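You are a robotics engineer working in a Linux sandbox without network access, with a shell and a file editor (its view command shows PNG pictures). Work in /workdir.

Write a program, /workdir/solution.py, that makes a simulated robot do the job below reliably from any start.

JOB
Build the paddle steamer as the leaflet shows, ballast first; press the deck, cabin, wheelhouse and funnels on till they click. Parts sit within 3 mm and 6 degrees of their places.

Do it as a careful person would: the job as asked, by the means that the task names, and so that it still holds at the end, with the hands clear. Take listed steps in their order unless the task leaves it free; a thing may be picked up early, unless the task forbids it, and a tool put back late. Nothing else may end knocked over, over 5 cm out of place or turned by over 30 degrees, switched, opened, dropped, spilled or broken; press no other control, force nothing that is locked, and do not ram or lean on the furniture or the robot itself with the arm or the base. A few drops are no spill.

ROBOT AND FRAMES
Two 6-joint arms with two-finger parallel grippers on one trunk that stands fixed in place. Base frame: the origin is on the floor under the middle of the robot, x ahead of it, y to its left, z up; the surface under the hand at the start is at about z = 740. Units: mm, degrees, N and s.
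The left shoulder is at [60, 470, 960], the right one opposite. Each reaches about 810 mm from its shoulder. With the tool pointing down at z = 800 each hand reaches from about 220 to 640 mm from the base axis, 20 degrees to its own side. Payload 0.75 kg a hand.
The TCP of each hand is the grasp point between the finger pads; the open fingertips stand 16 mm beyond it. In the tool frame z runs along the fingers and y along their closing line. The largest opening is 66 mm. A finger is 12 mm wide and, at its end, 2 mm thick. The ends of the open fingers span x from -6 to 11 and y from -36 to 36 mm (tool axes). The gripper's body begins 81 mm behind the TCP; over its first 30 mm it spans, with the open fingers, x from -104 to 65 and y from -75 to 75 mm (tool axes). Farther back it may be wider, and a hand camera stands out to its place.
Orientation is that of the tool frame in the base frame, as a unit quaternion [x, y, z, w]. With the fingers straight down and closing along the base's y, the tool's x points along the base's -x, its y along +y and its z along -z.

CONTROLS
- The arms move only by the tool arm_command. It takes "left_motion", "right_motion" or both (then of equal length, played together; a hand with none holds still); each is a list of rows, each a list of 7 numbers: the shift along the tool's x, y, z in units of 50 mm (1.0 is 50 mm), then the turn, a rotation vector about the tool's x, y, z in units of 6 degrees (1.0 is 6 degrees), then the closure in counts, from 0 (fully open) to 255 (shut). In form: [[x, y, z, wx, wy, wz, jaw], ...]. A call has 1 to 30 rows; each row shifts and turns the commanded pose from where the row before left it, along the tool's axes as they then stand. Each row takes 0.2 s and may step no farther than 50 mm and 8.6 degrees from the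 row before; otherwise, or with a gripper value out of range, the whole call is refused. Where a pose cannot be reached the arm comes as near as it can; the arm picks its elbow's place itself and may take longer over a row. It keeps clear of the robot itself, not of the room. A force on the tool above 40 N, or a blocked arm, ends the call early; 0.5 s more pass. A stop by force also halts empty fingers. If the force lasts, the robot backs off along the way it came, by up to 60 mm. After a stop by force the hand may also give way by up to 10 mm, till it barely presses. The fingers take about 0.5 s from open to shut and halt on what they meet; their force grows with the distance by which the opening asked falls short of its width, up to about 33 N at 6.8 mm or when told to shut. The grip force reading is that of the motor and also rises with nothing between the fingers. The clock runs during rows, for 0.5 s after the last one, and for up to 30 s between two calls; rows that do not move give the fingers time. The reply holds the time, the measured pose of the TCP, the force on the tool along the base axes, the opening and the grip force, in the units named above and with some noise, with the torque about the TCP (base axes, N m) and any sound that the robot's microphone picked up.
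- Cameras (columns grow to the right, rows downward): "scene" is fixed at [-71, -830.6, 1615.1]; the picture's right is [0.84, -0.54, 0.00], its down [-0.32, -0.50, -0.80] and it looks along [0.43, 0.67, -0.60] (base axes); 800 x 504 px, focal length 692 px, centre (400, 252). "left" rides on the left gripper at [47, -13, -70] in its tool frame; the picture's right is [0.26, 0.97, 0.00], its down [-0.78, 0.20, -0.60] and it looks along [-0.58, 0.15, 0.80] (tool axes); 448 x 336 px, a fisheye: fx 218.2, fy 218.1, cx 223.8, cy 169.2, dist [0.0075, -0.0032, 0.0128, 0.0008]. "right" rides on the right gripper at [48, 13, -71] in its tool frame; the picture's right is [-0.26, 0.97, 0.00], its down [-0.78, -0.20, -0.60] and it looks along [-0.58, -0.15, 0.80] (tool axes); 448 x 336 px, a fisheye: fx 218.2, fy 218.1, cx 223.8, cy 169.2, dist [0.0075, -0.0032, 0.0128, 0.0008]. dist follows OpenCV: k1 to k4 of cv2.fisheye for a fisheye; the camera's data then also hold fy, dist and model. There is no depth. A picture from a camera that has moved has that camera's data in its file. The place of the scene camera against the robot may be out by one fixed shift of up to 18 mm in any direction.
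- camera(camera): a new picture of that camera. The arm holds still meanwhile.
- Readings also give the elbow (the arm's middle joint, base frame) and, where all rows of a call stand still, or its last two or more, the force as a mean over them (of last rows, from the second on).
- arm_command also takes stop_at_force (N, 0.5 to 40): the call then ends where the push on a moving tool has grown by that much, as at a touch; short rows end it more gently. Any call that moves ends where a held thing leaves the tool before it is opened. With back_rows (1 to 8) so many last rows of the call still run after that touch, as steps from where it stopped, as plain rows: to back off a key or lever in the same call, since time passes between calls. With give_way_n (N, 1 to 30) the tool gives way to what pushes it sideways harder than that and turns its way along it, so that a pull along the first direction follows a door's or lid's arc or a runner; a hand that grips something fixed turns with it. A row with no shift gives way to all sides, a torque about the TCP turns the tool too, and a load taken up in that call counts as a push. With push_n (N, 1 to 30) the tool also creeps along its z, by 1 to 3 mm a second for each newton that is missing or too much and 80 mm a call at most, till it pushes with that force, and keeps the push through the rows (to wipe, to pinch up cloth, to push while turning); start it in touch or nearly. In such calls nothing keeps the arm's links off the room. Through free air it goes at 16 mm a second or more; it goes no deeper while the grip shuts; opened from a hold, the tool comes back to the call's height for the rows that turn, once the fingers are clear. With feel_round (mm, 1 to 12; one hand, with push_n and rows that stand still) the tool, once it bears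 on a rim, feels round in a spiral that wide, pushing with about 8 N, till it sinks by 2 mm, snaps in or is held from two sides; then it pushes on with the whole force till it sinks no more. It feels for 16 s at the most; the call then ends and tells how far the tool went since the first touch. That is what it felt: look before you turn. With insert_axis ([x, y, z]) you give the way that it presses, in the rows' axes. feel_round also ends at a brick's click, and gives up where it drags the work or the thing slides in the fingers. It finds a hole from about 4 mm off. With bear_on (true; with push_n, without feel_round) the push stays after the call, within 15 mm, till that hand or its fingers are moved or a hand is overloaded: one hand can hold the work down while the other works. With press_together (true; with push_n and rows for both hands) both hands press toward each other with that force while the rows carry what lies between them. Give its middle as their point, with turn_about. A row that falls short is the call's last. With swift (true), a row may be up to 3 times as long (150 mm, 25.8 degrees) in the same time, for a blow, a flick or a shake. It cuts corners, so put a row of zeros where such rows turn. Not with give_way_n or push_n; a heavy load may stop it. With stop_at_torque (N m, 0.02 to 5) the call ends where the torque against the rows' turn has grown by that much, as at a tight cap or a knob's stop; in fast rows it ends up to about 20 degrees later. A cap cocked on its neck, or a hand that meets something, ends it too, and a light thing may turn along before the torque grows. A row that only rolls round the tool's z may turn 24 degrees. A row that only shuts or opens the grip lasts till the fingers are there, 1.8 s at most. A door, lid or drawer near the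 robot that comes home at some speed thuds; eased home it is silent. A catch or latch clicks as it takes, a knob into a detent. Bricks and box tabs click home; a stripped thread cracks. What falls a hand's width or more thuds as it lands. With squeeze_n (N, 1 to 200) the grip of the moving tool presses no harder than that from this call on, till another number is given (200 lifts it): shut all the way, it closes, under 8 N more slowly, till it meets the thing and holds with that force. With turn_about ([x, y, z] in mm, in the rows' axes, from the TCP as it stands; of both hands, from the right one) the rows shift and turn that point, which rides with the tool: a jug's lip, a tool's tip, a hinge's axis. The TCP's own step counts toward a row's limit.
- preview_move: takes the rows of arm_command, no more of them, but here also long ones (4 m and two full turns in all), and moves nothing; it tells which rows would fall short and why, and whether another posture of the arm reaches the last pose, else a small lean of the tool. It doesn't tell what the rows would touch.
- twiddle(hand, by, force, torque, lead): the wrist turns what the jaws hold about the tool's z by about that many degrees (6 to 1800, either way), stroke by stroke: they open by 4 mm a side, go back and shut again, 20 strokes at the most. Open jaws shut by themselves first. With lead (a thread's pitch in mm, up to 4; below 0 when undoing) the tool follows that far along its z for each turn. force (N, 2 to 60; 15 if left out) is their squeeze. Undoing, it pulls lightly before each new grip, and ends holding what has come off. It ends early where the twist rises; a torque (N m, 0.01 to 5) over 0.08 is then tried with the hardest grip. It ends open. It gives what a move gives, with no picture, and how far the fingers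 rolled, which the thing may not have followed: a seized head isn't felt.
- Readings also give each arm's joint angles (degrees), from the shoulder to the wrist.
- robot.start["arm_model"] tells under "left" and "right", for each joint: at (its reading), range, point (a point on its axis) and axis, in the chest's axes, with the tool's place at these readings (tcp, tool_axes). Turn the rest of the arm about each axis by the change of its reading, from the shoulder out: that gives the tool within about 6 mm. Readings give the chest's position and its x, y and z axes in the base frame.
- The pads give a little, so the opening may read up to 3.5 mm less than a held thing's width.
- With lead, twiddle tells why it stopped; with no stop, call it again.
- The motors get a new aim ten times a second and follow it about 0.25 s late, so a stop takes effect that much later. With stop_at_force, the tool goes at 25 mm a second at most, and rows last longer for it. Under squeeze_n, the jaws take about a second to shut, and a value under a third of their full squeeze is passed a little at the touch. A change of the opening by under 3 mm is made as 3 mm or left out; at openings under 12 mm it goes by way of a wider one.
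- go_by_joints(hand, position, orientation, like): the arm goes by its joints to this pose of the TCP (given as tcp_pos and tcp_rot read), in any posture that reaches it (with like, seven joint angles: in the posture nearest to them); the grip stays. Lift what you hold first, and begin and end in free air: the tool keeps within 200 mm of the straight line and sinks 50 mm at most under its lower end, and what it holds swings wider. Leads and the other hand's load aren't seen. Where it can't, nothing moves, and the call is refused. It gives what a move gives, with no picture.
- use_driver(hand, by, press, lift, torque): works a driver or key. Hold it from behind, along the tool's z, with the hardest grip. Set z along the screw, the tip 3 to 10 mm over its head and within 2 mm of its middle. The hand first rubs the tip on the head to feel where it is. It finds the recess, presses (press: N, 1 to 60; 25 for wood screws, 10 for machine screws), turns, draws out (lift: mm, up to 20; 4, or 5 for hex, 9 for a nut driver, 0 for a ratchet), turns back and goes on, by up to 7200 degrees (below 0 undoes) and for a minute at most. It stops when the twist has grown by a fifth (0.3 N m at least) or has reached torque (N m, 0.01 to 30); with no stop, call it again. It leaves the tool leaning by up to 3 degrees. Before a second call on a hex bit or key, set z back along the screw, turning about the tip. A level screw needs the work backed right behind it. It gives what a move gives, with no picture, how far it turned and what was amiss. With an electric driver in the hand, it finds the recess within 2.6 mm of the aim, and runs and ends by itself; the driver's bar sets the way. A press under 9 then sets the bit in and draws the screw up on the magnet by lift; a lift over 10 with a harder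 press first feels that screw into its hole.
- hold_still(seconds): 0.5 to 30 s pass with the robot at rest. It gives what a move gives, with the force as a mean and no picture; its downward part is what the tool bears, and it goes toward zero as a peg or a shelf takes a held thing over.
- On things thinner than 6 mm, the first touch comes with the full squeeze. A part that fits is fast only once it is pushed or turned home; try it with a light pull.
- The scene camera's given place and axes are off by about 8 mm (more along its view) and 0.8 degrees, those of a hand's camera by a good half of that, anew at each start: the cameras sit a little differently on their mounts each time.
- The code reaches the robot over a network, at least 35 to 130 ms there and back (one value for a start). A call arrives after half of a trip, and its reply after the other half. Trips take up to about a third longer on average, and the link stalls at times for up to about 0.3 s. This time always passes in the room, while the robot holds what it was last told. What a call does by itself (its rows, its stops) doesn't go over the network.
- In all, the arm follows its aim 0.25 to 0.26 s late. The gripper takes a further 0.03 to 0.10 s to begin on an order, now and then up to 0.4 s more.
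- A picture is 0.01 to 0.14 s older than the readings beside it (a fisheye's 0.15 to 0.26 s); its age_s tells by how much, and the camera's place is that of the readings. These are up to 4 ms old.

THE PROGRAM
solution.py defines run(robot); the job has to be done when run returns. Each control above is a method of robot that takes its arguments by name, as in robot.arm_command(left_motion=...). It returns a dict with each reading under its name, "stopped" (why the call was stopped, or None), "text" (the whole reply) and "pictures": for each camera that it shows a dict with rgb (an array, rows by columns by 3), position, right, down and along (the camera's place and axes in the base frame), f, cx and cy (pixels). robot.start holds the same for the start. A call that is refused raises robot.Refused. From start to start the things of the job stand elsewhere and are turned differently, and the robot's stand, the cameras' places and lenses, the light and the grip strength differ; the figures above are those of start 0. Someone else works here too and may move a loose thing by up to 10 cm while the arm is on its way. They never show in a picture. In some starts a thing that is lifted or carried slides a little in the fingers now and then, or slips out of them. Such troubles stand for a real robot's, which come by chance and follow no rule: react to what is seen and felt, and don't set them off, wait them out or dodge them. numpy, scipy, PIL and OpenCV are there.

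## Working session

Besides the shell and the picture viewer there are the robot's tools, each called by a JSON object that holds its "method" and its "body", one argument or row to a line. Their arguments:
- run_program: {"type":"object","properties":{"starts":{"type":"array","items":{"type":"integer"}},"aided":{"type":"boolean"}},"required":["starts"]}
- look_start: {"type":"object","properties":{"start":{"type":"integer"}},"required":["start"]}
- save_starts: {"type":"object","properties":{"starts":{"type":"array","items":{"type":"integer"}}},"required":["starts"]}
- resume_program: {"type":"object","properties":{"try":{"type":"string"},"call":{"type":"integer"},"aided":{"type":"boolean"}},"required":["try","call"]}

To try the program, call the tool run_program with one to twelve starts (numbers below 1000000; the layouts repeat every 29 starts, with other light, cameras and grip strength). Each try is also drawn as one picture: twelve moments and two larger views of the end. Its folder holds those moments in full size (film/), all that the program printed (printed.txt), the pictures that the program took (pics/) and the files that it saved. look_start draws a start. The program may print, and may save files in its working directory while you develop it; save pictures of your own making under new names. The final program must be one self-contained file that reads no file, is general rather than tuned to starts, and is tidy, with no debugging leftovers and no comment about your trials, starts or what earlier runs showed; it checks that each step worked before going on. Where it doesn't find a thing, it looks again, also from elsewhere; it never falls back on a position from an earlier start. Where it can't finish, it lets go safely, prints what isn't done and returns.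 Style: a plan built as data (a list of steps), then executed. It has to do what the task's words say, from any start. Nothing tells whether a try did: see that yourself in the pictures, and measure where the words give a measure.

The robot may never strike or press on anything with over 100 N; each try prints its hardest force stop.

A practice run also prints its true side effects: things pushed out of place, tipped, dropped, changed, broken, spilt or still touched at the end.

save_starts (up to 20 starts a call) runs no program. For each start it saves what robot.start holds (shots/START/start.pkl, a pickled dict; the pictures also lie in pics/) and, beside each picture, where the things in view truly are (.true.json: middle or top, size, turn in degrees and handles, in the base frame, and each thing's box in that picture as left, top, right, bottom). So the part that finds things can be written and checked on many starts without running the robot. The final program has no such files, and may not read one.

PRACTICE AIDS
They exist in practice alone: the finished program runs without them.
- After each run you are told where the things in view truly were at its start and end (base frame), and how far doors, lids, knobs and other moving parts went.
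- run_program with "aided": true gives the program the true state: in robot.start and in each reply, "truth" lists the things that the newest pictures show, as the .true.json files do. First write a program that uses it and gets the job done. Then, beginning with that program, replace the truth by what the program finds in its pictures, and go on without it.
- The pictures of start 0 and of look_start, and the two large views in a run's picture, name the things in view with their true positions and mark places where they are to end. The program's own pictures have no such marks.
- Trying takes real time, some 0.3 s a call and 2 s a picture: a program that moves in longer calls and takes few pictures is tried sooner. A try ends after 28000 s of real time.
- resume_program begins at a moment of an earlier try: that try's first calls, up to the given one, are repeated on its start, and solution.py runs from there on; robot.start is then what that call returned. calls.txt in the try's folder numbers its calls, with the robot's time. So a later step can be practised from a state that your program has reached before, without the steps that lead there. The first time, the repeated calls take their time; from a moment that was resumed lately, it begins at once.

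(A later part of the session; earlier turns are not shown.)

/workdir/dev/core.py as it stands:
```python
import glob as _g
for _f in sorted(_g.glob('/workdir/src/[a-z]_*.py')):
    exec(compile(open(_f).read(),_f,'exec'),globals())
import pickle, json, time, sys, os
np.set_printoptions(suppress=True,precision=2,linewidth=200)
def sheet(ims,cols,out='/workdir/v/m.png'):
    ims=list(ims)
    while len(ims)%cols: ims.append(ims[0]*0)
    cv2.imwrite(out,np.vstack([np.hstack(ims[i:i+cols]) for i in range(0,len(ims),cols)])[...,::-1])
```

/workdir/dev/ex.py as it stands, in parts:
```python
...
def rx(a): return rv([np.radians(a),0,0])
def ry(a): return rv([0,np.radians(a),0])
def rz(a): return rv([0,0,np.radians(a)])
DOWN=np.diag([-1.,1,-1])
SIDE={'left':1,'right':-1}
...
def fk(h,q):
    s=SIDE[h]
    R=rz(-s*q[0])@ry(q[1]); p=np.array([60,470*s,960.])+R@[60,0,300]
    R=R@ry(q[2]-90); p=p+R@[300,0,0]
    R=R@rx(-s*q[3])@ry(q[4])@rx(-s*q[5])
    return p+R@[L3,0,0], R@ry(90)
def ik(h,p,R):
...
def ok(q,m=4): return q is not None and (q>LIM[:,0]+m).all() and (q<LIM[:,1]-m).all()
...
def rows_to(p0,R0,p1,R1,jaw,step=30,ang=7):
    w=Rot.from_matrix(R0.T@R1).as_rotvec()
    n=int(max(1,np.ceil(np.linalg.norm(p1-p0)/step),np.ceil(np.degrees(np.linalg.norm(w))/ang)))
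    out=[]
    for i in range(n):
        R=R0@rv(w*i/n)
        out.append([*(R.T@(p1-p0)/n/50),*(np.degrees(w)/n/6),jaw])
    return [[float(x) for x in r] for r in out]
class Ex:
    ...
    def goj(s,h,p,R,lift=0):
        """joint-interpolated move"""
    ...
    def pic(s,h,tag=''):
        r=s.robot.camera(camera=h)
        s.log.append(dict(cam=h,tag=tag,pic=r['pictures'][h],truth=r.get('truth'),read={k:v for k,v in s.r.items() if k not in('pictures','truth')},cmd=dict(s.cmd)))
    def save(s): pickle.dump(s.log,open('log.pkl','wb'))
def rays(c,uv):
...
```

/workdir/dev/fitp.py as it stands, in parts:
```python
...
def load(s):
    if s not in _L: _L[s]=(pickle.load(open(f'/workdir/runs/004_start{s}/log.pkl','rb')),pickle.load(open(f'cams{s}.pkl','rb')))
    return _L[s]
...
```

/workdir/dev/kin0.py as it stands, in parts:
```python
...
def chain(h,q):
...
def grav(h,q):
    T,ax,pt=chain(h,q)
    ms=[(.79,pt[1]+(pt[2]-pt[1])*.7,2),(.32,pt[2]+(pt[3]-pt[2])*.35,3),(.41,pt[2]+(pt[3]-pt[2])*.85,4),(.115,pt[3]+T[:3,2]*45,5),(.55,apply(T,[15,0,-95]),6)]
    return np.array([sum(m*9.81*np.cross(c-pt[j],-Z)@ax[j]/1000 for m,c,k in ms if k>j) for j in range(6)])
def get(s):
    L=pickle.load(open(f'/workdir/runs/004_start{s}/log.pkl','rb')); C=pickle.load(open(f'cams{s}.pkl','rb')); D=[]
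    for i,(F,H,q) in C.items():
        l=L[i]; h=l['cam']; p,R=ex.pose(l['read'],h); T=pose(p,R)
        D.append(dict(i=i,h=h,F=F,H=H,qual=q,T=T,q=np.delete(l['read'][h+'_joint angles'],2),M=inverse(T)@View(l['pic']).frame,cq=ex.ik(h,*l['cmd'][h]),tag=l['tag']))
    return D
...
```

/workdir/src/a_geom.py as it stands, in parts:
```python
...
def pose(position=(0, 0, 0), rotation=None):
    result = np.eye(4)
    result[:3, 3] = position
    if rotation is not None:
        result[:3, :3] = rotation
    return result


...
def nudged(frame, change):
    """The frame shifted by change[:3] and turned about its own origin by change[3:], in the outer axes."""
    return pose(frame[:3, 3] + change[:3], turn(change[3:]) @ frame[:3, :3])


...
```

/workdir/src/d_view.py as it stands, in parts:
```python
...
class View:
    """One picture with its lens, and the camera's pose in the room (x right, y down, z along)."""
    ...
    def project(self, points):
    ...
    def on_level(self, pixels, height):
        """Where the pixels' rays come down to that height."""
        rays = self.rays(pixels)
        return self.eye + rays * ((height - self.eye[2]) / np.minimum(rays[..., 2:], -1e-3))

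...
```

```bash
cd /workdir/dev; export OMP_NUM_THREADS=1 OPENBLAS_NUM_THREADS=1; cat > back0.py <<'EOF'
from core import *
import ex
from kin0 import chain
from scipy.optimize import least_squares
for s in (18,3):
    L=[l for l in pickle.load(open(f'/workdir/runs/005_start{s}/log.pkl','rb')) if l['tag'].startswith('step') and 'pic' in l]
    v0=View(L[0]['pic']); g0=cv2.cvtColor(L[0]['pic']['rgb'],cv2.COLOR_RGB2GRAY)
    def prep(l):
        g=cv2.cvtColor(l['pic']['rgb'],cv2.COLOR_RGB2GRAY).astype('f4'); g=g/g[20:200,100:350].mean()*110; return g.clip(0,255).astype('u1')
    g0=prep(L[0])
    if s==18: sheet([cv2.resize(L[0]['pic']['rgb'],None,fx=2,fy=2)],1)
    m=(cv2.erode((v0.rgb.max(2)>60).astype('u1'),np.ones((21,21))))
    P=cv2.goodFeaturesToTrack(g0,300,.01,6,mask=m)[:,0]
    W=v0.on_level(P,755); k=(np.linalg.norm(W-v0.eye,axis=1)<330); far=v0.rays(P)[:,2]>-.15
    W[far]=v0.eye+v0.rays(P[far])*900; k|=far; P=P[k]; W=W[k]
    print(s,len(P),far.sum())
    for l in L:
        v=View(l['pic']); F=v.frame.copy(); g=prep(l)
        Q,st,_=cv2.calcOpticalFlowPyrLK(g0,g,P,v.project(W).astype('f4'),winSize=(11,11),maxLevel=1,flags=cv2.OPTFLOW_USE_INITIAL_FLOW)
        def res(x): v.frame=nudged(F,x); return (v.project(W)-Q).ravel()
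        x=least_squares(res,np.zeros(6),loss='cauchy',f_scale=.3).x
        q=np.delete(l['read']['left_joint angles'],2)
        print(l['tag'],'read',np.array(l['read']['left_tcp_pos'])-[540,400,860],'cmd',l['cmd']['left'][0]-[540,400,860],'true-read',x,'r-c',q-ex.ik('left',*l['cmd']['left']))
EOF
python3 back0.py | cut -c1-200
```

```text
18 123 0
step0 read [-1.3 -5.4 -2.9] cmd [2. 0. 0.] true-read [-0.  0. -0. -0. -0. -0.] r-c [ 0.24  0.26  0.15  1.1   0.19 -0.56]
step0 read [ 0.4 -5.4 -2.4] cmd [4. 0. 0.] true-read [ 0.37  0.05  0.53 -0.02  0.07 -0.  ] r-c [ 0.27  0.19  0.19  1.1   0.31 -0.53]
step0 read [ 3.3 -5.8 -1.4] cmd [6. 0. 0.] true-read [ 1.13 -0.33  0.24  0.12  0.27  0.  ] r-c [ 0.3   0.23 -0.06  1.1   0.43 -0.5 ]
step0 read [ 4.4 -5.2 -2.3] cmd [8. 0. 0.] true-read [ 1.34  0.16  0.29 -0.05  0.21 -0.02] r-c [ 0.24  0.16  0.3   1.1   0.14 -0.56]
step0 read [ 6.6 -5.2 -2.6] cmd [10.  0.  0.] true-read [ 0.62  1.26 -0.41 -0.52  0.03 -0.02] r-c [ 0.17  0.19  0.16  1.1   0.25 -0.63]
step0 read [ 7.2 -5.1 -2.6] cmd [8. 0. 0.] true-read [ 2.7   1.38 -0.06 -0.36  0.32 -0.06] r-c [ 0.14  0.66 -0.5   1.1   0.44 -0.66]
step0 read [ 7.7 -4.8 -2.8] cmd [6. 0. 0.] true-read [ 1.87  1.02 -0.15 -0.31  0.21 -0.01] r-c [ 0.1   1.03 -1.16  1.2   0.53 -0.7 ]
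step0 read [ 4.9 -4.6 -6. ] cmd [4. 0. 0.] true-read [ 1.64  0.91 -0.29 -0.25  0.11 -0.11] r-c [ 0.07  1.39 -1.11  1.2   0.61 -0.73]
step0 read [ 3.  -4.2 -8.2] cmd [2. 0. 0.] true-read [ 0.82  0.66 -0.83 -0.27  0.02 -0.08] r-c [ 0.04  1.66 -1.25  1.2   0.59 -0.76]
step0 read [  0.1  -3.6 -10.9] cmd [0. 0. 0.] true-read [ 0.63 -0.02 -1.07 -0.09 -0.11 -0.11] r-c [ 0.    1.92 -1.09  1.2   0.47 -0.8 ]
step0 read [ -1.3  -3.3 -10.1] cmd [-2.  0.  0.] true-read [-0.62 -0.87 -0.97  0.16 -0.13 -0.04] r-c [-0.03  1.88 -1.22  1.2   0.55 -0.83]
step0 read [ -4.2  -3.  -10.4] cmd [-4.  0.  0.] true-read [-1.23 -0.84 -1.24  0.17 -0.25 -0.03] r-c [-0.07  1.73 -0.85  1.2   0.42 -0.87]
step0 read [ -6.3  -2.8 -11. ] cmd [-6.  0.  0.] true-read [-1.35  0.01 -1.12 -0.04 -0.26 -0.08] r-c [-0.1   1.79 -0.88  1.2   0.29 -0.9 ]
step0 read [ -7.8  -2.4 -10.8] cmd [-8.  0.  0.] true-read [-1.69 -0.23 -1.17  0.02 -0.3  -0.11] r-c [-0.14  1.84 -0.89  1.2   0.36 -0.94]
step0 read [ -9.9  -2.2 -10.3] cmd [-10.   0.   0.] true-read [-3.06 -0.19 -1.18 -0.01 -0.44 -0.02] r-c [-0.17  1.79 -0.91  1.2   0.42 -0.97]
step0 read [-10.1  -2.3 -10.1] cmd [-8.  0.  0.] true-read [-2.99 -0.11 -0.92 -0.05 -0.39 -0.01] r-c [-0.14  1.44 -0.29  1.2   0.16 -0.94]
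step0 read [-10.5  -2.4  -9.4] cmd [-6.  0.  0.] true-read [-3.42 -0.12 -1.07  0.01 -0.44 -0.05] r-c [-0.1   0.99  0.22  1.2   0.19 -0.9 ]
step0 read [-7.9 -2.7 -6.7] cmd [-4.  0.  0.] true-read [-2.1  -0.02 -1.27 -0.   -0.25  0.02] r-c [-0.07  0.63  0.25  1.2   0.12 -0.87]
step0 read [-5.2 -3.5 -3.5] cmd [-2.  0.  0.] true-read [-1.12  0.31 -0.19 -0.02 -0.06  0.01] r-c [-0.03  0.38  0.18  1.2   0.25 -0.83]
step0 read [-3.4 -3.5 -2.9] cmd [0. 0. 0.] true-read [-0.43  0.31  0.    0.01 -0.04 -0.02] r-c [ 0.    0.22  0.21  1.2   0.17 -0.8 ]
step1 read [-3.2 -3.4 -2.9] cmd [0. 2. 0.] true-read [-0.25  0.67 -0.19 -0.11 -0.02 -0.04] r-c [ 0.24  0.27  0.12  1.2   0.21 -0.56]
step1 read [-2.6 -2.4 -2.7] cmd [0. 4. 0.] true-read [-0.47  0.86 -0.01 -0.13  0.03 -0.11] r-c [ 0.37  0.42 -0.07  1.2   0.25 -0.53]
step1 read [-2.7 -1.3 -2.7] cmd [0. 6. 0.] true-read [-0.13  0.81 -0.17 -0.15  0.06 -0.09] r-c [ 0.41  0.47 -0.16  1.2   0.39 -0.39]
step1 read [-1.8  1.5 -2.5] cmd [0. 8. 0.] true-read [-0.09  0.89  0.07 -0.12  0.15 -0.12] r-c [ 0.34  0.52 -0.24  1.2   0.42 -0.46]
step1 read [-1.3  4.  -2.9] cmd [ 0. 10.  0.] true-read [ 0.75  1.69 -0.22 -0.27  0.21 -0.19] r-c [ 0.27  0.56 -0.32  1.2   0.36 -0.53]
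step1 read [-1.3  4.3 -2.9] cmd [0. 8. 0.] true-read [ 0.98  2.45  0.04 -0.37  0.27 -0.23] r-c [ 0.04  0.52 -0.24  1.2   0.32 -0.76]
step1 read [-1.6  4.4 -2.9] cmd [0. 6. 0.] true-read [ 1.03  2.38  0.13 -0.34  0.28 -0.24] r-c [-0.19  0.47 -0.26  1.2   0.39 -0.89]
step1 read [-1.7  4.3 -2.9] cmd [0. 4. 0.] true-read [ 0.79  2.54  0.52 -0.43  0.31 -0.24] r-c [-0.43  0.42 -0.17  1.2   0.45 -1.03]
step1 read [-1.6  1.9 -2.6] cmd [0. 2. 0.] true-read [ 0.23  2.1  -0.2  -0.25  0.14 -0.16] r-c [-0.46  0.37 -0.08  1.2   0.41 -0.96]
step1 read [-1.9 -0.3 -2.5] cmd [0. 0. 0.] true-read [ 0.64  1.49  0.16 -0.14  0.21 -0.07] r-c [-0.4   0.32 -0.09  1.2   0.37 -1.  ]
step1 read [-2.1 -2.  -2.4] cmd [ 0. -2.  0.] true-read [ 0.06  1.26 -0.14 -0.17  0.05 -0.03] r-c [-0.43  0.26  0.01  1.2   0.33 -1.03]
step1 read [-2.4 -3.8 -2.3] cmd [ 0. -4.  0.] true-read [ 0.18  1.11  0.18 -0.13  0.07 -0.04] r-c [-0.46  0.31  0.1   1.2   0.29 -1.06]
step1 read [-2.4 -5.8 -2.4] cmd [ 0. -6.  0.] true-read [ 0.02  0.25 -0.18 -0.02 -0.01 -0.02] r-c [-0.4   0.25  0.1   1.2   0.24 -1.  ]
step1 read [-2.3 -7.8 -2.1] cmd [ 0. -8.  0.] true-read [ 0.02 -0.11 -0.01 -0.03 -0.02  0.02] r-c [-0.43  0.2   0.2   1.2   0.2  -1.03]
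step1 read [ -2.7 -10.4  -2.1] cmd [  0. -10.   0.] true-read [-0.19  0.28 -0.24  0.02 -0.07  0.13] r-c [-0.36  0.14  0.21  1.2   0.25 -0.86]
step1 read [ -2.4 -10.6  -2.1] cmd [ 0. -8.  0.] true-read [-0.4  -0.67 -0.34  0.05 -0.13  0.08] r-c [-0.13  0.3   0.    1.2   0.3  -0.63]
step1 read [ -2.2 -10.6  -2. ] cmd [ 0. -6.  0.] true-read [-0.57 -0.77 -0.47  0.09 -0.16  0.08] r-c [ 0.1   0.35 -0.2   1.2   0.34 -0.4 ]
step1 read [ -2.  -10.8  -1.9] cmd [ 0. -4.  0.] true-read [-0.29 -0.46  0.05 -0.03 -0.1   0.11] r-c [ 0.34  0.41 -0.3   1.2   0.39 -0.46]
step1 read [-1.7 -8.9 -2. ] cmd [ 0. -2.  0.] true-read [-0.23 -0.38  0.06  0.04 -0.06  0.06] r-c [ 0.37  0.46 -0.39  1.2   0.43 -0.43]
step1 read [-1.4 -6.4 -2.2] cmd [0. 0. 0.] true-read [ 0.25 -0.    0.37 -0.06  0.04 -0.02] r-c [ 0.3   0.52 -0.49  1.2   0.47 -0.5 ]
step2 read [-1.8 -6.4 -2.1] cmd [0. 0. 2.] true-read [ 0.19  0.14  0.1  -0.02  0.01  0.01] r-c [ 0.3   0.68 -0.36  1.2   0.38 -0.5 ]
step2 read [-2.2 -6.2 -2. ] cmd [0. 0. 4.] true-read [ 0.27  0.16 -0.06 -0.02  0.03 -0.02] r-c [ 0.3   0.84 -0.22  1.2   0.28 -0.5 ]
step2 read [-2.8 -5.9 -1.6] cmd [0. 0. 6.] true-read [-0.13 -0.03 -0.1   0.02 -0.06 -0.01] r-c [ 0.3   0.99 -0.18  1.2   0.19 -0.5 ]
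step2 read [-4.  -5.8 -1.5] cmd [0. 0. 8.] true-read [-0.05  0.68  0.05 -0.08 -0.   -0.  ] r-c [ 0.3   1.15 -0.04  1.2   0.29 -0.5 ]
step2 read [-4.4 -5.3 -0.7] cmd [ 0.  0. 10.] true-read [-0.1   0.55  0.3  -0.04  0.01 -0.  ] r-c [ 0.3   1.3   0.01  1.2   0.29 -0.5 ]
step2 read [-3.4 -5.4 -0.7] cmd [0. 0. 8.] true-read [-0.01  0.73  0.32 -0.07  0.13 -0.04] r-c [ 0.2   1.15 -0.14  1.2   0.29 -0.5 ]
step2 read [-2.5 -5.5 -0.4] cmd [0. 0. 6.] true-read [ 0.19  0.41  0.24 -0.06  0.06 -0.  ] r-c [ 0.2   0.99 -0.28  1.2   0.39 -0.6 ]
step2 read [-1.4 -5.4 -0.3] cmd [0. 0. 4.] true-read [ 0.32  0.31  0.37 -0.04  0.12 -0.01] r-c [ 0.2   0.84 -0.42  1.2   0.48 -0.6 ]
step2 read [-0.6 -5.6 -0.3] cmd [0. 0. 2.] true-read [ 0.63  0.62  0.37 -0.07  0.11  0.01] r-c [ 0.2   0.68 -0.56  1.2   0.48 -0.6 ]
step2 read [ 0.2 -5.4 -0.6] cmd [0. 0. 0.] true-read [ 0.58  0.58  0.12 -0.13  0.12  0.  ] r-c [ 0.2   0.52 -0.69  1.2   0.57 -0.6 ]
step2 read [ 0.8 -5.7 -0.7] cmd [ 0.  0. -2.] true-read [ 0.65  0.21  0.38 -0.06  0.14  0.01] r-c [ 0.2   0.36 -0.82  1.2   0.56 -0.6 ]
step2 read [ 1.6 -5.6 -1.7] cmd [ 0.  0. -4.] true-read [ 0.46  0.13  0.11 -0.02  0.1  -0.01] r-c [ 0.2   0.29 -0.85  1.2   0.56 -0.6 ]
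step2 read [ 1.7 -5.4 -2.9] cmd [ 0.  0. -6.] true-read [ 0.41  0.48 -0.09 -0.18  0.08 -0.05] r-c [ 0.2   0.23 -0.97  1.2   0.65 -0.6 ]
step2 read [ 2.  -5.6 -5.2] cmd [ 0.  0. -8.] true-read [-0.13  0.19 -0.5  -0.17 -0.03 -0.07] r-c [ 0.1   0.16 -0.9   1.2   0.44 -0.6 ]
step2 read [ 2.4 -5.4 -7.4] cmd [  0.   0. -10.] true-read [-0.13  0.18 -0.65 -0.23 -0.1  -0.09] r-c [ 0.1   0.19 -0.92  1.2   0.43 -0.6 ]
step2 read [ 0.8 -5.2 -8.2] cmd [ 0.  0. -8.] true-read [-0.27  0.04 -1.18 -0.22 -0.19 -0.11] r-c [ 0.1   0.46 -0.6   1.2   0.24 -0.6 ]
step2 read [ 0.2 -4.7 -8.6] cmd [ 0.  0. -6.] true-read [ 0.01  0.01 -0.83 -0.16 -0.12 -0.06] r-c [ 0.1   0.63 -0.47  1.1   0.05 -0.6 ]
step2 read [-0.7 -4.3 -8.9] cmd [ 0.  0. -4.] true-read [-0.83  0.03 -1.   -0.11 -0.19 -0.07] r-c [ 0.1   0.79 -0.25  1.1  -0.04 -0.6 ]
step2 read [-1.6 -4.2 -8.8] cmd [ 0.  0. -2.] true-read [-0.33 -0.58 -0.39  0.08 -0.04 -0.07] r-c [ 0.1   0.96 -0.12  1.1  -0.04 -0.6 ]
step2 read [-3.1 -4.  -8.8] cmd [0. 0. 0.] true-read [-0.41 -0.65 -0.8   0.07 -0.18 -0.06] r-c [ 0.1   1.02  0.01  1.1   0.17 -0.6 ]
3 109 0
step0 read [-1.9 -5.3 -2.7] cmd [2. 0. 0.] true-read [-0.  0. -0. -0. -0. -0.] r-c [ 0.34  0.06  0.45  0.9   0.09 -0.26]
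step0 read [-0.1 -5.6 -3.3] cmd [4. 0. 0.] true-read [ 0.7  -0.29  0.32  0.08  0.06  0.02] r-c [ 0.37  0.19  0.39  0.9   0.11 -0.23]
step0 read [ 1.3 -5.1 -2.3] cmd [6. 0. 0.] true-read [ 0.72 -0.11 -0.32  0.08  0.06 -0.  ] r-c [ 0.3  -0.07  0.64  0.9   0.03 -0.2 ]
step0 read [ 3.9 -5.3 -3.4] cmd [8. 0. 0.] true-read [ 0.47 -0.32  0.22  0.12 -0.01  0.05] r-c [ 0.34  0.16  0.4   0.9   0.04 -0.26]
step0 read [ 6.9 -4.1 -2.7] cmd [10.  0.  0.] true-read [ 0.38  0.07 -0.29  0.13  0.01  0.05] r-c [ 0.17  0.19  0.16  0.9   0.15 -0.33]
step0 read [ 7.4 -4.1 -3. ] cmd [8. 0. 0.] true-read [ 0.76 -0.12 -0.28  0.17  0.02  0.09] r-c [ 0.14  0.66 -0.5   0.9   0.44 -0.36]
step0 read [ 6.6 -4.1 -4.9] cmd [6. 0. 0.] true-read [ 1.62 -0.25  0.72  0.2   0.05  0.11] r-c [ 0.1   1.03 -0.86  0.9   0.33 -0.4 ]
step0 read [ 2.3 -3.3 -9.7] cmd [4. 0. 0.] true-read [ 1.32 -0.24  0.6  -0.03  0.18  0.07] r-c [ 0.07  1.39 -0.41  0.9   0.21 -0.43]
step0 read [  0.   -2.9 -10.9] cmd [2. 0. 0.] true-read [ 1.81  0.01 -0.65 -0.12  0.11 -0.01] r-c [ 0.04  1.56 -0.35  0.9   0.19 -0.46]
step0 read [ -1.8  -2.5 -10.7] cmd [0. 0. 0.] true-read [ 1.55  0.18 -0.07 -0.15  0.17 -0.01] r-c [ 0.    1.62 -0.59  0.9   0.27 -0.5 ]
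step0 read [ -3.3  -2.4 -10.5] cmd [-2.  0.  0.] true-read [ 1.    0.37 -0.76 -0.15  0.16  0.02] r-c [-0.03  1.58 -0.62  0.9   0.25 -0.53]
step0 read [ -5.   -2.3 -10.6] cmd [-4.  0.  0.] true-read [ 0.89  0.38 -0.56 -0.16  0.11 -0.05] r-c [-0.07  1.63 -0.55  0.9   0.22 -0.57]
step0 read [ -6.8  -2.2 -10.6] cmd [-6.  0.  0.] true-read [ 0.53  0.31 -1.01 -0.15  0.03 -0.02] r-c [-0.1   1.69 -0.68  1.    0.29 -0.6 ]
step0 read [ -9.   -1.9 -10.4] cmd [-8.  0.  0.] true-read [ 0.71 -0.09 -1.12 -0.15  0.04 -0.02] r-c [-0.14  1.64 -0.59  1.    0.26 -0.64]
step0 read [-11.1  -1.6 -10.5] cmd [-10.   0.   0.] true-read [-0.15  0.46 -1.16 -0.32 -0.11  0.01] r-c [-0.17  1.59 -0.61  1.    0.32 -0.67]
step0 read [-12.   -1.4 -10. ] cmd [-8.  0.  0.] true-read [ 0.1  -0.02 -1.17 -0.24 -0.01 -0.05] r-c [-0.14  1.24  0.01  1.    0.36 -0.64]
step0 read [-9.2 -2.1 -7.4] cmd [-6.  0.  0.] true-read [-0.88  0.28 -2.16 -0.22  0.13 -0.  ] r-c [-0.1   0.89  0.12  1.    0.19 -0.6 ]
step0 read [-8.4 -2.3 -6.2] cmd [-4.  0.  0.] true-read [-0.12  1.13 -0.7  -0.43 -0.01 -0.01] r-c [-0.07  0.53  0.45  1.    0.02 -0.57]
step0 read [-4.9 -2.6 -3.4] cmd [-2.  0.  0.] true-read [-0.01  0.46 -0.67 -0.17 -0.03 -0.  ] r-c [-0.03  0.28  0.28  1.    0.05 -0.53]
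step0 read [-2.7 -3.1 -3.7] cmd [0. 0. 0.] true-read [ 0.53  0.1  -0.29 -0.09  0.05  0.  ] r-c [ 0.    0.32  0.31  1.   -0.03 -0.5 ]
step1 read [-2.4 -3.1 -3.3] cmd [0. 2. 0.] true-read [ 0.55 -0.07 -0.23 -0.03  0.03 -0.02] r-c [ 0.24  0.37  0.02  1.    0.11 -0.26]
step1 read [-2.4 -1.8 -3.5] cmd [0. 4. 0.] true-read [ 0.25  0.25 -0.6  -0.04 -0.01 -0.03] r-c [ 0.37  0.42 -0.07  1.    0.15 -0.23]
step1 read [-2.2  0.5 -3.1] cmd [0. 6. 0.] true-read [-0.09  0.22 -0.34 -0.06 -0.   -0.02] r-c [ 0.31  0.57 -0.16  1.    0.29 -0.29]
step1 read [-1.6  1.7 -3.3] cmd [0. 8. 0.] true-read [-0.02  0.46 -0.21 -0.06  0.08 -0.04] r-c [ 0.44  0.62 -0.24  1.    0.22 -0.26]
step1 read [-0.9  5.  -3.4] cmd [ 0. 10.  0.] true-read [-0.23  0.9  -0.13 -0.14  0.08  0.  ] r-c [ 0.27  0.66 -0.32  1.    0.26 -0.43]
step1 read [-1.   5.1 -3.5] cmd [0. 8. 0.] true-read [-0.28  1.08  0.19 -0.15  0.1   0.06] r-c [ 0.04  0.62 -0.24  1.    0.22 -0.66]
step1 read [-1.   5.1 -3.5] cmd [0. 6. 0.] true-read [-0.28  0.85  0.18 -0.1   0.09  0.04] r-c [-0.19  0.57 -0.16  1.    0.19 -0.89]
step1 read [-1.3  3.  -3.4] cmd [0. 4. 0.] true-read [-0.18  1.19 -0.06 -0.16  0.1   0.05] r-c [-0.23  0.52 -0.07  1.    0.25 -0.83]
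step1 read [-1.8  1.4 -3.2] cmd [0. 2. 0.] true-read [ 0.66  2.51  0.42 -0.25  0.1   0.01] r-c [-0.26  0.47  0.02  1.    0.21 -0.76]
step1 read [-1.9  0.5 -3.3] cmd [0. 0. 0.] true-read [-0.16  0.63 -0.42 -0.06 -0.03  0.04] r-c [-0.4   0.42  0.01  1.    0.27 -0.9 ]
step1 read [-2.3 -0.8 -3.3] cmd [ 0. -2.  0.] true-read [ 0.29  0.43 -0.13 -0.09  0.04 -0.01] r-c [-0.43  0.36  0.11  1.    0.23 -1.03]
step1 read [-2.8 -3.8 -3.1] cmd [ 0. -4.  0.] true-read [ 0.93  0.73 -0.37 -0.08  0.02  0.02] r-c [-0.36  0.31  0.1   1.    0.29 -0.86]
step1 read [-2.4 -5.2 -2.7] cmd [ 0. -6.  0.] true-read [ 0.59  0.05 -0.5  -0.    0.05 -0.03] r-c [-0.4   0.25  0.1   1.    0.24 -0.9 ]
step1 read [-2.8 -8.3 -2.5] cmd [ 0. -8.  0.] true-read [ 1.06  0.55 -0.22  0.02  0.05  0.02] r-c [-0.23  0.2   0.1   1.    0.4  -0.83]
step1 read [ -2.8 -10.3  -2.5] cmd [  0. -10.   0.] true-read [ 1.06 -0.65 -0.82  0.13 -0.03 -0.07] r-c [-0.26  0.24  0.21  1.    0.25 -0.86]
step1 read [ -2.6 -10.6  -2.4] cmd [ 0. -8.  0.] true-read [ 1.21 -0.71 -0.35  0.1   0.04 -0.08] r-c [-0.03  0.3   0.1   1.    0.3  -0.63]
step1 read [ -2.4 -10.7  -2.4] cmd [ 0. -6.  0.] true-read [ 1.18 -0.86 -0.36  0.12  0.04 -0.04] r-c [ 0.2   0.35 -0.1   1.    0.34 -0.4 ]
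step1 read [-2.3 -9.3 -2.3] cmd [ 0. -4.  0.] true-read [ 1.05 -0.98 -0.39  0.11  0.06 -0.09] r-c [ 0.34  0.41 -0.2   1.    0.39 -0.26]
step1 read [-1.9 -8.1 -2.4] cmd [ 0. -2.  0.] true-read [ 1.03 -0.96 -0.32  0.08  0.04 -0.06] r-c [ 0.37  0.46 -0.29  1.    0.43 -0.23]
step1 read [-1.4 -6.3 -2.7] cmd [0. 0. 0.] true-read [ 1.01 -0.84 -0.19  0.1   0.14 -0.02] r-c [ 0.4   0.52 -0.29  1.    0.27 -0.2 ]
step2 read [-1.8 -5.5 -3.1] cmd [0. 0. 2.] true-read [ 0.62 -0.15 -0.49  0.03  0.02  0.  ] r-c [ 0.3   0.68 -0.16  1.    0.08 -0.3 ]
step2 read [-2.9 -4.7 -2.8] cmd [0. 0. 4.] true-read [ 0.61 -0.26 -0.67 -0.   -0.07 -0.03] r-c [ 0.2   0.84  0.08  1.    0.08 -0.3 ]
step2 read [-3.9 -4.1 -2.5] cmd [0. 0. 6.] true-read [ 0.6  -0.48 -0.74 -0.05 -0.03 -0.  ] r-c [ 0.2   0.99  0.12  1.    0.09 -0.4 ]
step2 read [-4.7 -4.3 -2.3] cmd [0. 0. 8.] true-read [ 0.39 -0.35 -0.78 -0.07 -0.07 -0.01] r-c [ 0.2   1.15  0.26  1.    0.09 -0.4 ]
step2 read [-5.1 -4.1 -1.9] cmd [ 0.  0. 10.] true-read [ 0.34  0.08 -0.39 -0.14 -0.05 -0.01] r-c [ 0.2   1.2   0.41  1.   -0.01 -0.4 ]
step2 read [-4.7 -3.7 -1.6] cmd [0. 0. 8.] true-read [ 0.18 -0.03 -0.24 -0.1  -0.07  0.01] r-c [ 0.1   1.05  0.16  1.    0.29 -0.4 ]
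step2 read [-3.5 -3.9 -1.3] cmd [0. 0. 6.] true-read [ 0.38 -0.08 -0.64 -0.02 -0.07 -0.02] r-c [ 0.1   0.89  0.02  1.    0.29 -0.4 ]
step2 read [-2.7 -3.9 -1.3] cmd [0. 0. 4.] true-read [ 0.51  0.05 -0.32 -0.02 -0.01 -0.02] r-c [ 0.1   0.74 -0.12  1.    0.38 -0.4 ]
step2 read [-1.7 -4.1 -1.1] cmd [0. 0. 2.] true-read [ 0.74 -0.04 -0.2  -0.01  0.05 -0.02] r-c [ 0.1   0.58 -0.26  1.    0.48 -0.4 ]
step2 read [-0.8 -4.1 -1.1] cmd [0. 0. 0.] true-read [ 0.45 -0.13 -0.37  0.08  0.05 -0.02] r-c [ 0.1   0.42 -0.39  1.    0.47 -0.4 ]
step2 read [ 0.  -4.  -1.4] cmd [ 0.  0. -2.] true-read [ 0.64  0.06 -0.1   0.11  0.1  -0.04] r-c [ 0.1   0.26 -0.52  1.    0.46 -0.4 ]
step2 read [ 0.6 -4.1 -1.7] cmd [ 0.  0. -4.] true-read [ 0.45  0.11 -0.3   0.1  -0.02  0.01] r-c [ 0.1   0.09 -0.65  1.    0.56 -0.4 ]
step2 read [ 0.2 -4.  -4.2] cmd [ 0.  0. -6.] true-read [ 0.62  0.13 -0.19 -0.03  0.04  0.01] r-c [ 0.1   0.13 -0.47  1.    0.45 -0.4 ]
step2 read [ 0.8 -4.1 -6.5] cmd [ 0.  0. -8.] true-read [ 1.03  0.08 -0.43  0.01  0.17 -0.02] r-c [ 0.1   0.16 -0.6   1.    0.44 -0.4 ]
step2 read [ 1.  -3.9 -7.8] cmd [  0.   0. -10.] true-read [ 0.92  0.01  0.34  0.08  0.14 -0.04] r-c [ 0.1  -0.01 -0.52  1.    0.33 -0.4 ]
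step2 read [-0.3 -3.7 -8.1] cmd [ 0.  0. -8.] true-read [ 0.74  0.3  -0.77 -0.06  0.04 -0.04] r-c [ 0.1   0.26 -0.4   1.    0.34 -0.4 ]
step2 read [-0.9 -3.6 -8.1] cmd [ 0.  0. -6.] true-read [ 0.46 -0.03 -0.77  0.03  0.05 -0.02] r-c [ 0.1   0.43 -0.27  1.    0.15 -0.4 ]
step2 read [-2.1 -3.5 -8.4] cmd [ 0.  0. -4.] true-read [ 1.3   0.07 -0.46 -0.1   0.07 -0.02] r-c [ 0.1   0.59 -0.15  1.    0.26 -0.4 ]
step2 read [-3.  -3.3 -7.8] cmd [ 0.  0. -2.] true-read [ 0.85  0.13 -0.49 -0.1   0.09 -0.02] r-c [ 0.1   0.76 -0.02  1.    0.36 -0.4 ]
step2 read [-3.  -3.3 -7.6] cmd [0. 0. 0.] true-read [ 0.94  0.24 -0.42 -0.13  0.11 -0.01] r-c [ 0.1   0.92  0.01  1.    0.17 -0.4 ]
```

```bash
cd /workdir; cat > solution.py <<'EOF'
import sys; sys.path.insert(0,'/workdir/dev')
from ex import *
def run(robot):
    e=Ex(robot); rng=np.random.default_rng(1); txt=open('texts.txt','w')
    T=robot.start['truth']; T=T if isinstance(T,list) else T['things']
    hull=[t for t in T if 'hull' in t['name']]; hc=np.array(hull[0]['centre']) if hull else np.array([500,0,760.])
    def rec(h,tag): e.log.append(dict(tag=tag,cam=h,read={k:v for k,v in e.r.items() if k not in('pictures','truth')},cmd=dict(e.cmd)))
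    def sync(h):
        p,R=e.cmd[h]; t=time.time()
        e.r=robot.go_by_joints(hand=h,position=[float(x) for x in p],orientation=[float(x) for x in Rot.from_matrix(R).as_quat()],like=e.r[h+'_joint angles'])
        print('SYNC',time.time()-t,e.r['text'],file=txt); rec(h,'sync')
    def jstep(h,q,n=1,still=2):
        b=fk(h,q); a=e.cmd[h]; d=np.linalg.norm(b[0]-a[0])
        rows=rows_to(*a,*b,e.jaw[h],max(d/n,1e-3)*1.001)+[[0]*6+[e.jaw[h]]]*still; e.cmd[h]=b; e.rows(h,rows)
    for h in SIDE:
        e.goj(h,[300,440*SIDE[h],950],DOWN); rec(h,'pre'); print(e.r['text'],file=txt); sync(h)
    for h in SIDE:
        s=SIDE[h]
        e.goj(h,[300,250*s,830],DOWN)
        for jaw in (0,60,120,160,190,220,245):
            e.jaw[h]=jaw; e.rows(h,[[0]*6+[jaw]]*4); e.pic(h,'jaw')
        e.jaw[h]=0
        board=np.array([610,370,748.]) if s>0 else np.array([520,-320,748.])
        for k in range(22):
            c=hc if k<14 else board
            for _ in range(200000):
                R=rz(rng.uniform(-180,180))@rx(rng.normal()*20)@ry(rng.normal()*25)@DOWN
                d=rng.uniform(130,230) if k<14 else rng.uniform(200,280)
                cam=c+rng.normal(size=3)*[20,20,0]-R@[-.5,0,.866]*d; p=cam-R@[48,0,-72]
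                if (cam-c)[2]/d<.6: continue
                g=p+np.array([[x,yy,z] for x in(-104,65) for yy in(-75,75) for z in(-81,-150)]+[[0,36,16],[0,-36,16]])@R.T
                if g[:,2].min()<(870 if k>=14 and s<0 else 820) or (g[:,0]-(g[:,2]-740)*.5).max()<0 or (g[:,0]-(g[:,2]-740)*.5).max()>670: continue
                q=ik(h,p,R)
                if ok(q,10) and q[2]>22 and q[4]>20 and abs(q[3])<70: break
            e.goj(h,p,R,lift=50); rec(h,'far')
            d=rng.choice([-1,1],6)*np.array([1.2,2.2,2.2,3,2,2])
            jstep(h,q-d,2,0); jstep(h,q,3); e.pic(h,'cal'); e.log[-1]['dir']=d
            if k%2==0:
                jstep(h,q+d*.8,2,0); jstep(h,q,3); e.pic(h,'cal'); e.log[-1]['dir']=-d
        e.goj(h,[300,440*s,950],DOWN,lift=40)
    e.save()
EOF
```

```text
(no output)
```

{"method": "run_program", "body": {
  "starts": [3,12,18,7],
  "aided": true
}}

```text
start 3: the program ran to its end; ended at 422 s after 288 calls; force stops 0; side effects: none; picture: runs/006_start3/film.png
truly, at the start (base frame, mm): toy steamer hull middle [490.0, 67.0, 760.0], turned -148.0 degrees; ballast block middle [460.0, 494.0, 750.0], turned -99.0 degrees; ballast block middle [521.0, 324.0, 758.0], turned 86.0 degrees; paddle wheel middle [543.0, 446.0, 774.0], turned -90.0 degrees; funnel top middle [561.0, -211.0, 755.0], turned 116.0 degrees; toy lifebuoy middle [500.0, -195.0, 760.0], turned -90.0 degrees; toy barrel middle [427.0, -366.0, 762.0], turned 57.0 degrees; funnel top middle [624.0, -203.0, 755.0], turned 151.0 degrees; toy lifebuoy middle [500.0, -275.0, 760.0], turned -90.0 degrees; toy barrel middle [355.0, -392.0, 750.0], turned -83.0 degrees; toy mast middle [610.0, -360.0, 796.0], turned -90.0 degrees; toy pennant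 middle [363.0, -273.0, 744.0], turned 82.0 degrees; steamer deck middle [749.0, 373.0, 761.0], turned -90.0 degrees; steamer cabin middle [643.0, 430.0, 770.0], turned -90.0 degrees; wheelhouse middle [612.0, 288.0, 763.0], turned 25.0 degrees; steamer funnel middle [663.0, -234.0, 758.0], turned -112.0 degrees
truly, at the end (base frame, mm): toy steamer hull middle [490.0, 67.0, 760.0], turned -148.0 degrees; ballast block middle [460.0, 494.0, 750.0], turned -99.0 degrees; ballast block middle [575.0, 341.0, 758.0], turned 89.0 degrees; paddle wheel middle [543.0, 446.0, 774.0], turned -90.0 degrees; funnel top middle [561.0, -211.0, 755.0], turned 116.0 degrees; toy lifebuoy middle [500.0, -195.0, 760.0], turned -90.0 degrees; toy barrel middle [427.0, -366.0, 762.0], turned 57.0 degrees; funnel top middle [624.0, -203.0, 755.0], turned 151.0 degrees; toy barrel middle [355.0, -392.0, 750.0], turned -83.0 degrees; toy mast middle [610.0, -360.0, 796.0], turned -89.0 degrees; toy pennant middle [363.0, -273.0, 744.0], turned 82.0 degrees; steamer deck middle [749.0, 373.0, 761.0], turned -90.0 degrees; steamer cabin middle [643.0, 430.0, 770.0], turned -90.0 degrees; wheelhouse middle [612.0, 288.0, 763.0], turned 25.0 degrees; steamer funnel middle [665.0, -236.0, 758.0], turned -51.0 degrees; steamer funnel middle [660.0, -275.0, 771.0], turned -90.0 degrees

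start 12: the program ran to its end; ended at 469 s after 293 calls; force stops 0; side effects: none; picture: runs/006_start12/film.png
truly, at the start (base frame, mm): toy steamer hull middle [456.0, -116.0, 760.0], turned -28.0 degrees; ballast block middle [494.0, 423.0, 750.0], turned 156.0 degrees; ballast block middle [510.0, 170.0, 758.0], turned -90.0 degrees; paddle wheel middle [515.0, 336.0, 774.0], turned -90.0 degrees; funnel top middle [635.0, -341.0, 755.0], turned 97.0 degrees; toy lifebuoy middle [500.0, -295.0, 760.0], turned -90.0 degrees; toy barrel middle [455.0, -318.0, 762.0], turned 24.0 degrees; funnel top middle [617.0, -297.0, 755.0], turned -108.0 degrees; toy lifebuoy middle [500.0, -375.0, 760.0], turned -90.0 degrees; toy barrel middle [392.0, -401.0, 762.0], turned -38.0 degrees; toy mast middle [610.0, -460.0, 796.0], turned -90.0 degrees; toy pennant middle [366.0, -481.0, 744.0], turned -104.0 degrees; steamer deck middle [720.0, 263.0, 761.0], turned -90.0 degrees; steamer cabin middle [615.0, 320.0, 770.0], turned -90.0 degrees; wheelhouse middle [615.0, 190.0, 763.0], turned -90.0 degrees; steamer funnel middle [660.0, -295.0, 771.0], turned -90.0 degrees
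truly, at the end (base frame, mm): toy steamer hull middle [456.0, -116.0, 760.0], turned -28.0 degrees; ballast block middle [494.0, 423.0, 750.0], turned 156.0 degrees; ballast block middle [510.0, 170.0, 758.0], turned -90.0 degrees; paddle wheel middle [515.0, 336.0, 774.0], turned -90.0 degrees; funnel top middle [635.0, -341.0, 755.0], turned 97.0 degrees; toy lifebuoy middle [500.0, -295.0, 760.0], turned -90.0 degrees; funnel top middle [617.0, -297.0, 755.0], turned -108.0 degrees; toy lifebuoy middle [500.0, -375.0, 760.0], turned -90.0 degrees; toy barrel middle [392.0, -401.0, 762.0], turned -38.0 degrees; toy mast middle [610.0, -460.0, 796.0], turned -90.0 degrees; toy pennant middle [366.0, -481.0, 744.0], turned -104.0 degrees; steamer deck middle [720.0, 263.0, 761.0], turned -90.0 degrees; steamer cabin middle [615.0, 320.0, 770.0], turned -90.0 degrees; wheelhouse middle [615.0, 190.0, 763.0], turned -90.0 degrees; steamer funnel middle [660.0, -295.0, 771.0], turned -90.0 degrees; steamer funnel middle [589.0, -337.0, 758.0], turned 121.0 degrees

start 18: the program ran to its end; ended at 401 s after 284 calls; force stops 0; side effects: none; picture: runs/006_start18/film.png
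truly, at the start (base frame, mm): toy steamer hull middle [484.0, 31.0, 760.0], turned -8.0 degrees; ballast block middle [504.0, 369.0, 758.0], turned -86.0 degrees; ballast block middle [518.0, 288.0, 758.0], turned 64.0 degrees; paddle wheel middle [503.0, 465.0, 774.0], turned -86.0 degrees; funnel top middle [655.0, -238.0, 755.0], turned -172.0 degrees; toy lifebuoy middle [500.0, -195.0, 760.0], turned -90.0 degrees; toy barrel middle [487.0, -365.0, 762.0], turned -70.0 degrees; funnel top middle [598.0, -229.0, 755.0], turned 122.0 degrees; toy lifebuoy middle [500.0, -275.0, 760.0], turned -90.0 degrees; toy barrel middle [446.0, -256.0, 762.0], turned 167.0 degrees; toy mast middle [610.0, -360.0, 796.0], turned -90.0 degrees; toy pennant middle [427.0, -387.0, 759.0], turned -52.0 degrees; steamer deck middle [712.0, 406.0, 761.0], turned -86.0 degrees; steamer cabin middle [604.0, 456.0, 770.0], turned -86.0 degrees; wheelhouse middle [584.0, 309.0, 763.0], turned 173.0 degrees; steamer funnel middle [544.0, -196.0, 758.0], turned -99.0 degrees
truly, at the end (base frame, mm): toy steamer hull middle [484.0, 31.0, 760.0], turned -8.0 degrees; ballast block middle [504.0, 369.0, 758.0], turned -86.0 degrees; ballast block middle [518.0, 288.0, 758.0], turned 64.0 degrees; paddle wheel middle [503.0, 465.0, 774.0], turned -86.0 degrees; funnel top middle [655.0, -238.0, 755.0], turned -172.0 degrees; toy lifebuoy middle [500.0, -195.0, 760.0], turned -90.0 degrees; toy barrel middle [487.0, -365.0, 762.0], turned -70.0 degrees; funnel top middle [598.0, -229.0, 755.0], turned 122.0 degrees; toy lifebuoy middle [500.0, -275.0, 760.0], turned -90.0 degrees; toy barrel middle [446.0, -256.0, 762.0], turned 167.0 degrees; toy mast middle [610.0, -360.0, 796.0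], turned -90.0 degrees; toy pennant middle [427.0, -387.0, 759.0], turned -52.0 degrees; steamer deck middle [712.0, 406.0, 761.0], turned -86.0 degrees; steamer cabin middle [604.0, 456.0, 770.0], turned -86.0 degrees; wheelhouse middle [584.0, 309.0, 763.0], turned 173.0 degrees; steamer funnel middle [544.0, -196.0, 758.0], turned -99.0 degrees

start 7: the program ran to its end; ended at 383 s after 282 calls; force stops 0; side effects: none; picture: runs/006_start7/film.png
truly, at the start (base frame, mm): toy steamer hull middle [548.0, -12.0, 760.0], turned -69.0 degrees; ballast block middle [518.0, 299.0, 758.0], turned -84.0 degrees; ballast block middle [525.0, 230.0, 758.0], turned -84.0 degrees; paddle wheel middle [513.0, 396.0, 774.0], turned -84.0 degrees; funnel top middle [678.0, -260.0, 755.0], turned 60.0 degrees; toy lifebuoy middle [500.0, -245.0, 760.0], turned -90.0 degrees; toy barrel middle [499.0, -447.0, 762.0], turned -82.0 degrees; funnel top middle [576.0, -250.0, 755.0], turned -140.0 degrees; toy lifebuoy middle [500.0, -325.0, 760.0], turned -90.0 degrees; toy barrel middle [365.0, -465.0, 754.0], turned 61.0 degrees; toy mast middle [610.0, -410.0, 796.0], turned -90.0 degrees; toy pennant middle [368.0, -344.0, 751.0], turned -116.0 degrees; steamer deck middle [724.0, 345.0, 761.0], turned -84.0 degrees; steamer cabin middle [614.0, 390.0, 770.0], turned -84.0 degrees; wheelhouse middle [575.0, 225.0, 763.0], turned -124.0 degrees; steamer funnel middle [633.0, -286.0, 758.0], turned -100.0 degrees
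truly, at the end (base frame, mm): toy steamer hull middle [548.0, -12.0, 760.0], turned -69.0 degrees; ballast block middle [518.0, 299.0, 758.0], turned -84.0 degrees; ballast block middle [525.0, 230.0, 758.0], turned -84.0 degrees; paddle wheel middle [513.0, 396.0, 774.0], turned -84.0 degrees; funnel top middle [678.0, -260.0, 755.0], turned 60.0 degrees; toy barrel middle [499.0, -447.0, 762.0], turned -82.0 degrees; toy barrel middle [365.0, -465.0, 754.0], turned 61.0 degrees; toy mast middle [610.0, -410.0, 796.0], turned -90.0 degrees; toy pennant middle [368.0, -344.0, 751.0], turned -116.0 degrees; steamer deck middle [724.0, 345.0, 761.0], turned -84.0 degrees; steamer cabin middle [614.0, 390.0, 770.0], turned -84.0 degrees; wheelhouse middle [575.0, 225.0, 763.0], turned -124.0 degrees; steamer funnel middle [506.0, -137.0, 750.0], turned -74.0 degrees; small toy parts board middle [540.0, -330.0, 751.0], turned -90.0 degrees; large toy parts board middle [625.0, 336.0, 746.0], turned -84.0 degrees
```

```bash
cd /workdir/dev; head -c 2600 ../runs/006_start3/texts.txt; grep -c STOP ../runs/006*/printed.txt; export OMP_NUM_THREADS=1 OPENBLAS_NUM_THREADS=1; cat > fr0.py <<'EOF'
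from kin0 import *
for s in (3,12,18,7):
    L=pickle.load(open(f'/workdir/runs/006_start{s}/log.pkl','rb'))
    if s==3: print(L[10]['pic']['position'],L[10]['pic']['right'])
    for h in ex.SIDE:
        D=[l for l in L if l['tag']=='cal' and l['cam']==h]
        lag=[];tau=[];dr=[];g=[]
        for l in D:
            r=l['read']; q=ex.ik(h,*ex.pose(r,h)); c=ex.ik(h,*l['cmd'][h]); T,ax,pt=chain(h,q)
            F=np.array(r.get(h+'_mean force',r[h+'_force'])); M=np.array(r[h+'_torque'])
            tau.append(np.cross(ax,T[:3,3]-pt)@F/1000+ax@M); lag.append(q-c); dr.append(np.sign(l['dir'])); g.append(grav(h,q))
        lag,tau,dr,g=map(np.array,(lag,tau,dr,g))
        o=[];o2=[]
        for j in range(6):
            A=np.c_[np.ones(len(g)),g[:,j],-dr[:,j],-dr[:,j]*abs(g[:,j])]; x=np.linalg.solve(A.T@A+np.diag([0,.02,0,.02]),A.T@lag[:,j]); o.append([*x,np.std(lag[:,j]-A@x)])
            A=np.c_[np.ones(len(g)),g[:,j],lag[:,j]]; x=np.linalg.solve(A.T@A+np.diag([0,.02,0]),A.T@tau[:,j]); o2.append([*x,np.std(tau[:,j]-A@x)])
        print(s,h); 
        for n,r in zip(['c','g','db','db*g','sd'],np.array(o).T): print('  lag',n,r,end='')
        print()
        for n,r in zip(['c','g','K','sd'],np.array(o2).T): print('  tau',n,r,end='')
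        print()
print(g.min(0),g.max(0))
EOF
python3 fr0.py
```

```text
time: 2.8
left_tcp_pos: [301.8, 437.3, 948.9]
left_tcp_rot: [-0.001, 1.0, -0.007, -0.004]
left_force: [2.5, -1.3, 0.4]
left_torque: [0.01, 0.05, 0.02]
left_finger_gap: 66.0
left_finger_force: 0.1
left_joint angles: [7.0, -17.2, 0.0, 129.8, 0.9, 67.7, 6.7]
left_elbow: [28.0, 474.0, 1263.9]
right_tcp_pos: [329.7, -125.3, 982.6]
right_tcp_rot: [-0.002, 1.0, -0.008, -0.006]
right_force: [0.4, 0.9, 1.0]
right_torque: [-0.04, -0.01, -0.05]
right_finger_gap: 66.0
right_finger_force: 0.1
right_joint angles: [51.9, 17.1, 0.0, 81.9, 0.1, 82.1, 51.7]
right_elbow: [150.1, -356.0, 1229.0]
left joints allow a turn about the tool's z of: [180.0, -170.0]
chest position: [-0.2, -0.0, 960.1]
chest axes: [[1.0, 0.0, 0.0], [0.0, 1.0, 0.0], [0.0, 0.0, 1.0]]
SYNC 0.5494184494018555 time: 3.6
left_tcp_pos: [300.3, 440.5, 947.0]
left_tcp_rot: [-0.001, 1.0, 0.0, -0.004]
left_force: [2.7, -0.2, 0.1]
left_torque: [-0.01, -0.05, -0.02]
left_finger_gap: 66.0
left_finger_force: 0.1
left_joint angles: [6.9, -17.3, 0.0, 130.3, 0.1, 67.5, 6.9]
left_elbow: [28.0, 474.0, 1263.9]
right_tcp_pos: [329.7, -125.3, 982.5]
right_tcp_rot: [-0.002, 1.0, -0.008, -0.006]
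right_force: [0.8, 0.4, -0.4]
right_torque: [-0.04, 0.02, 0.01]
right_finger_gap: 66.0
right_finger_force: 0.0
right_joint angles: [51.9, 17.1, 0.0, 81.9, 0.1, 82.1, 51.7]
right_elbow: [150.1, -356.0, 1229.0]
chest position: [-0.2, -0.0, 960.1]
chest axes: [[1.0, 0.0, 0.0], [0.0, 1.0, 0.0], [0.0, 0.0, 1.0]]
time: 6.4
left_tcp_pos: [299.9, 440.5, 946.7]
left_tcp_rot: [0.0, 1.0, 0.0, -0.005]
left_force: [2.4, 0.4, -0.2]
left_torque: [-0.04, -0.03, -0.04]
left_finger_gap: 66.0
left_finger_force: 0.0
left_joint angles: [6.9, -17.3, 0.0, 130.4, 0.1, 67.5, 6.9]
left_elbow: [28.0, 474.0, 1263.9]
right_tcp_pos: [302.1, -437.8, 947.0]
right_tcp_rot: [0.0, 1.0, 0.005, -0.001]
right_force: [1.6, 0.8, -0.1]
right_torque: [-0.01, 0.01, -0.05]
right_finger_gap: 66.0
right_finger_force: 0.2
right_joint angles: [7.1, -17.1, 0.0, 130.1, 0.7, 67.1, 6.7]
right_elbow: [29.1, -474.0, 1264.0]
right joints allow a turn about the tool's z of: [170.0, -180.0]
chest position: [-0.2, -0.0, 960.1]
chest axes: [[1.0, 0.0, 0.0], [0.0, 1.0, 0.0], [0.0, 0.0, 1.0]]
SYNC 0.9830474853515625 time: 7.2
left_tcp_pos: [299.4, 440.7, 946.8]
left_tcp_rot: [0.0, 1.0, 0.0, -0.005]
left_force: [2.3, -0.1, 0.3]
left_torque: [-0.05, 0.0, -0.01]
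left_finger_gap: 66.0
left_finger_force: 0.0
left_joint angles: [7.0, -17.3, 0.0, 130.4, 0.1, 67.5, 6.9]
left_elbow: [28.0, 474.0, 1263.9]
right_tcp_pos: [299.9, -440.2, 947.0]
right_tcp_rot: [-0.003, 1.0, 0.0, -0.005]
right_force: [1.5,../runs/006_start12/printed.txt:0
../runs/006_start18/printed.txt:0
../runs/006_start3/printed.txt:0
../runs/006_start7/printed.txt:0
[252.3 240.7 895.5] [-0.26  0.97  0.01]
3 left
  lag c [-0.01  0.12  1.52 -0.06 -0.09  0.02]  lag g [ 0.    0.17 -0.31  0.87  0.64  0.2 ]  lag db [ 0.26  0.47  0.21  0.08 -0.04  0.22]  lag db*g [0.   0.05 0.08 0.38 0.62 0.92]  lag sd [0.12 0.25 0.44 0.16 0.32 0.21]
  tau c [ 0.01 -0.07 -2.12  0.   -0.03 -0.  ]  tau g [ 0.   -0.03  0.56  0.2   1.28 -0.03]  tau K [ 0.13  0.33  0.84 -0.08 -0.47  0.06]  tau sd [0.16 0.49 0.6  0.07 0.54 0.03]Traceback (most recent call last):
  File "/workdir/dev/fr0.py", line 9, in <module>
    r=l['read']; q=ex.ik(h,*ex.pose(r,h)); c=ex.ik(h,*l['cmd'][h]); T,ax,pt=chain(h,q)
                                                                            ~~~~~^^^^^
  File "/workdir/dev/kin0.py", line 7, in chain
    R=ex.rz(-s*q[0]); ax.append(R@Y); pt.append(p)
               ~^^^
TypeError: 'NoneType' object is not subscriptable
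```

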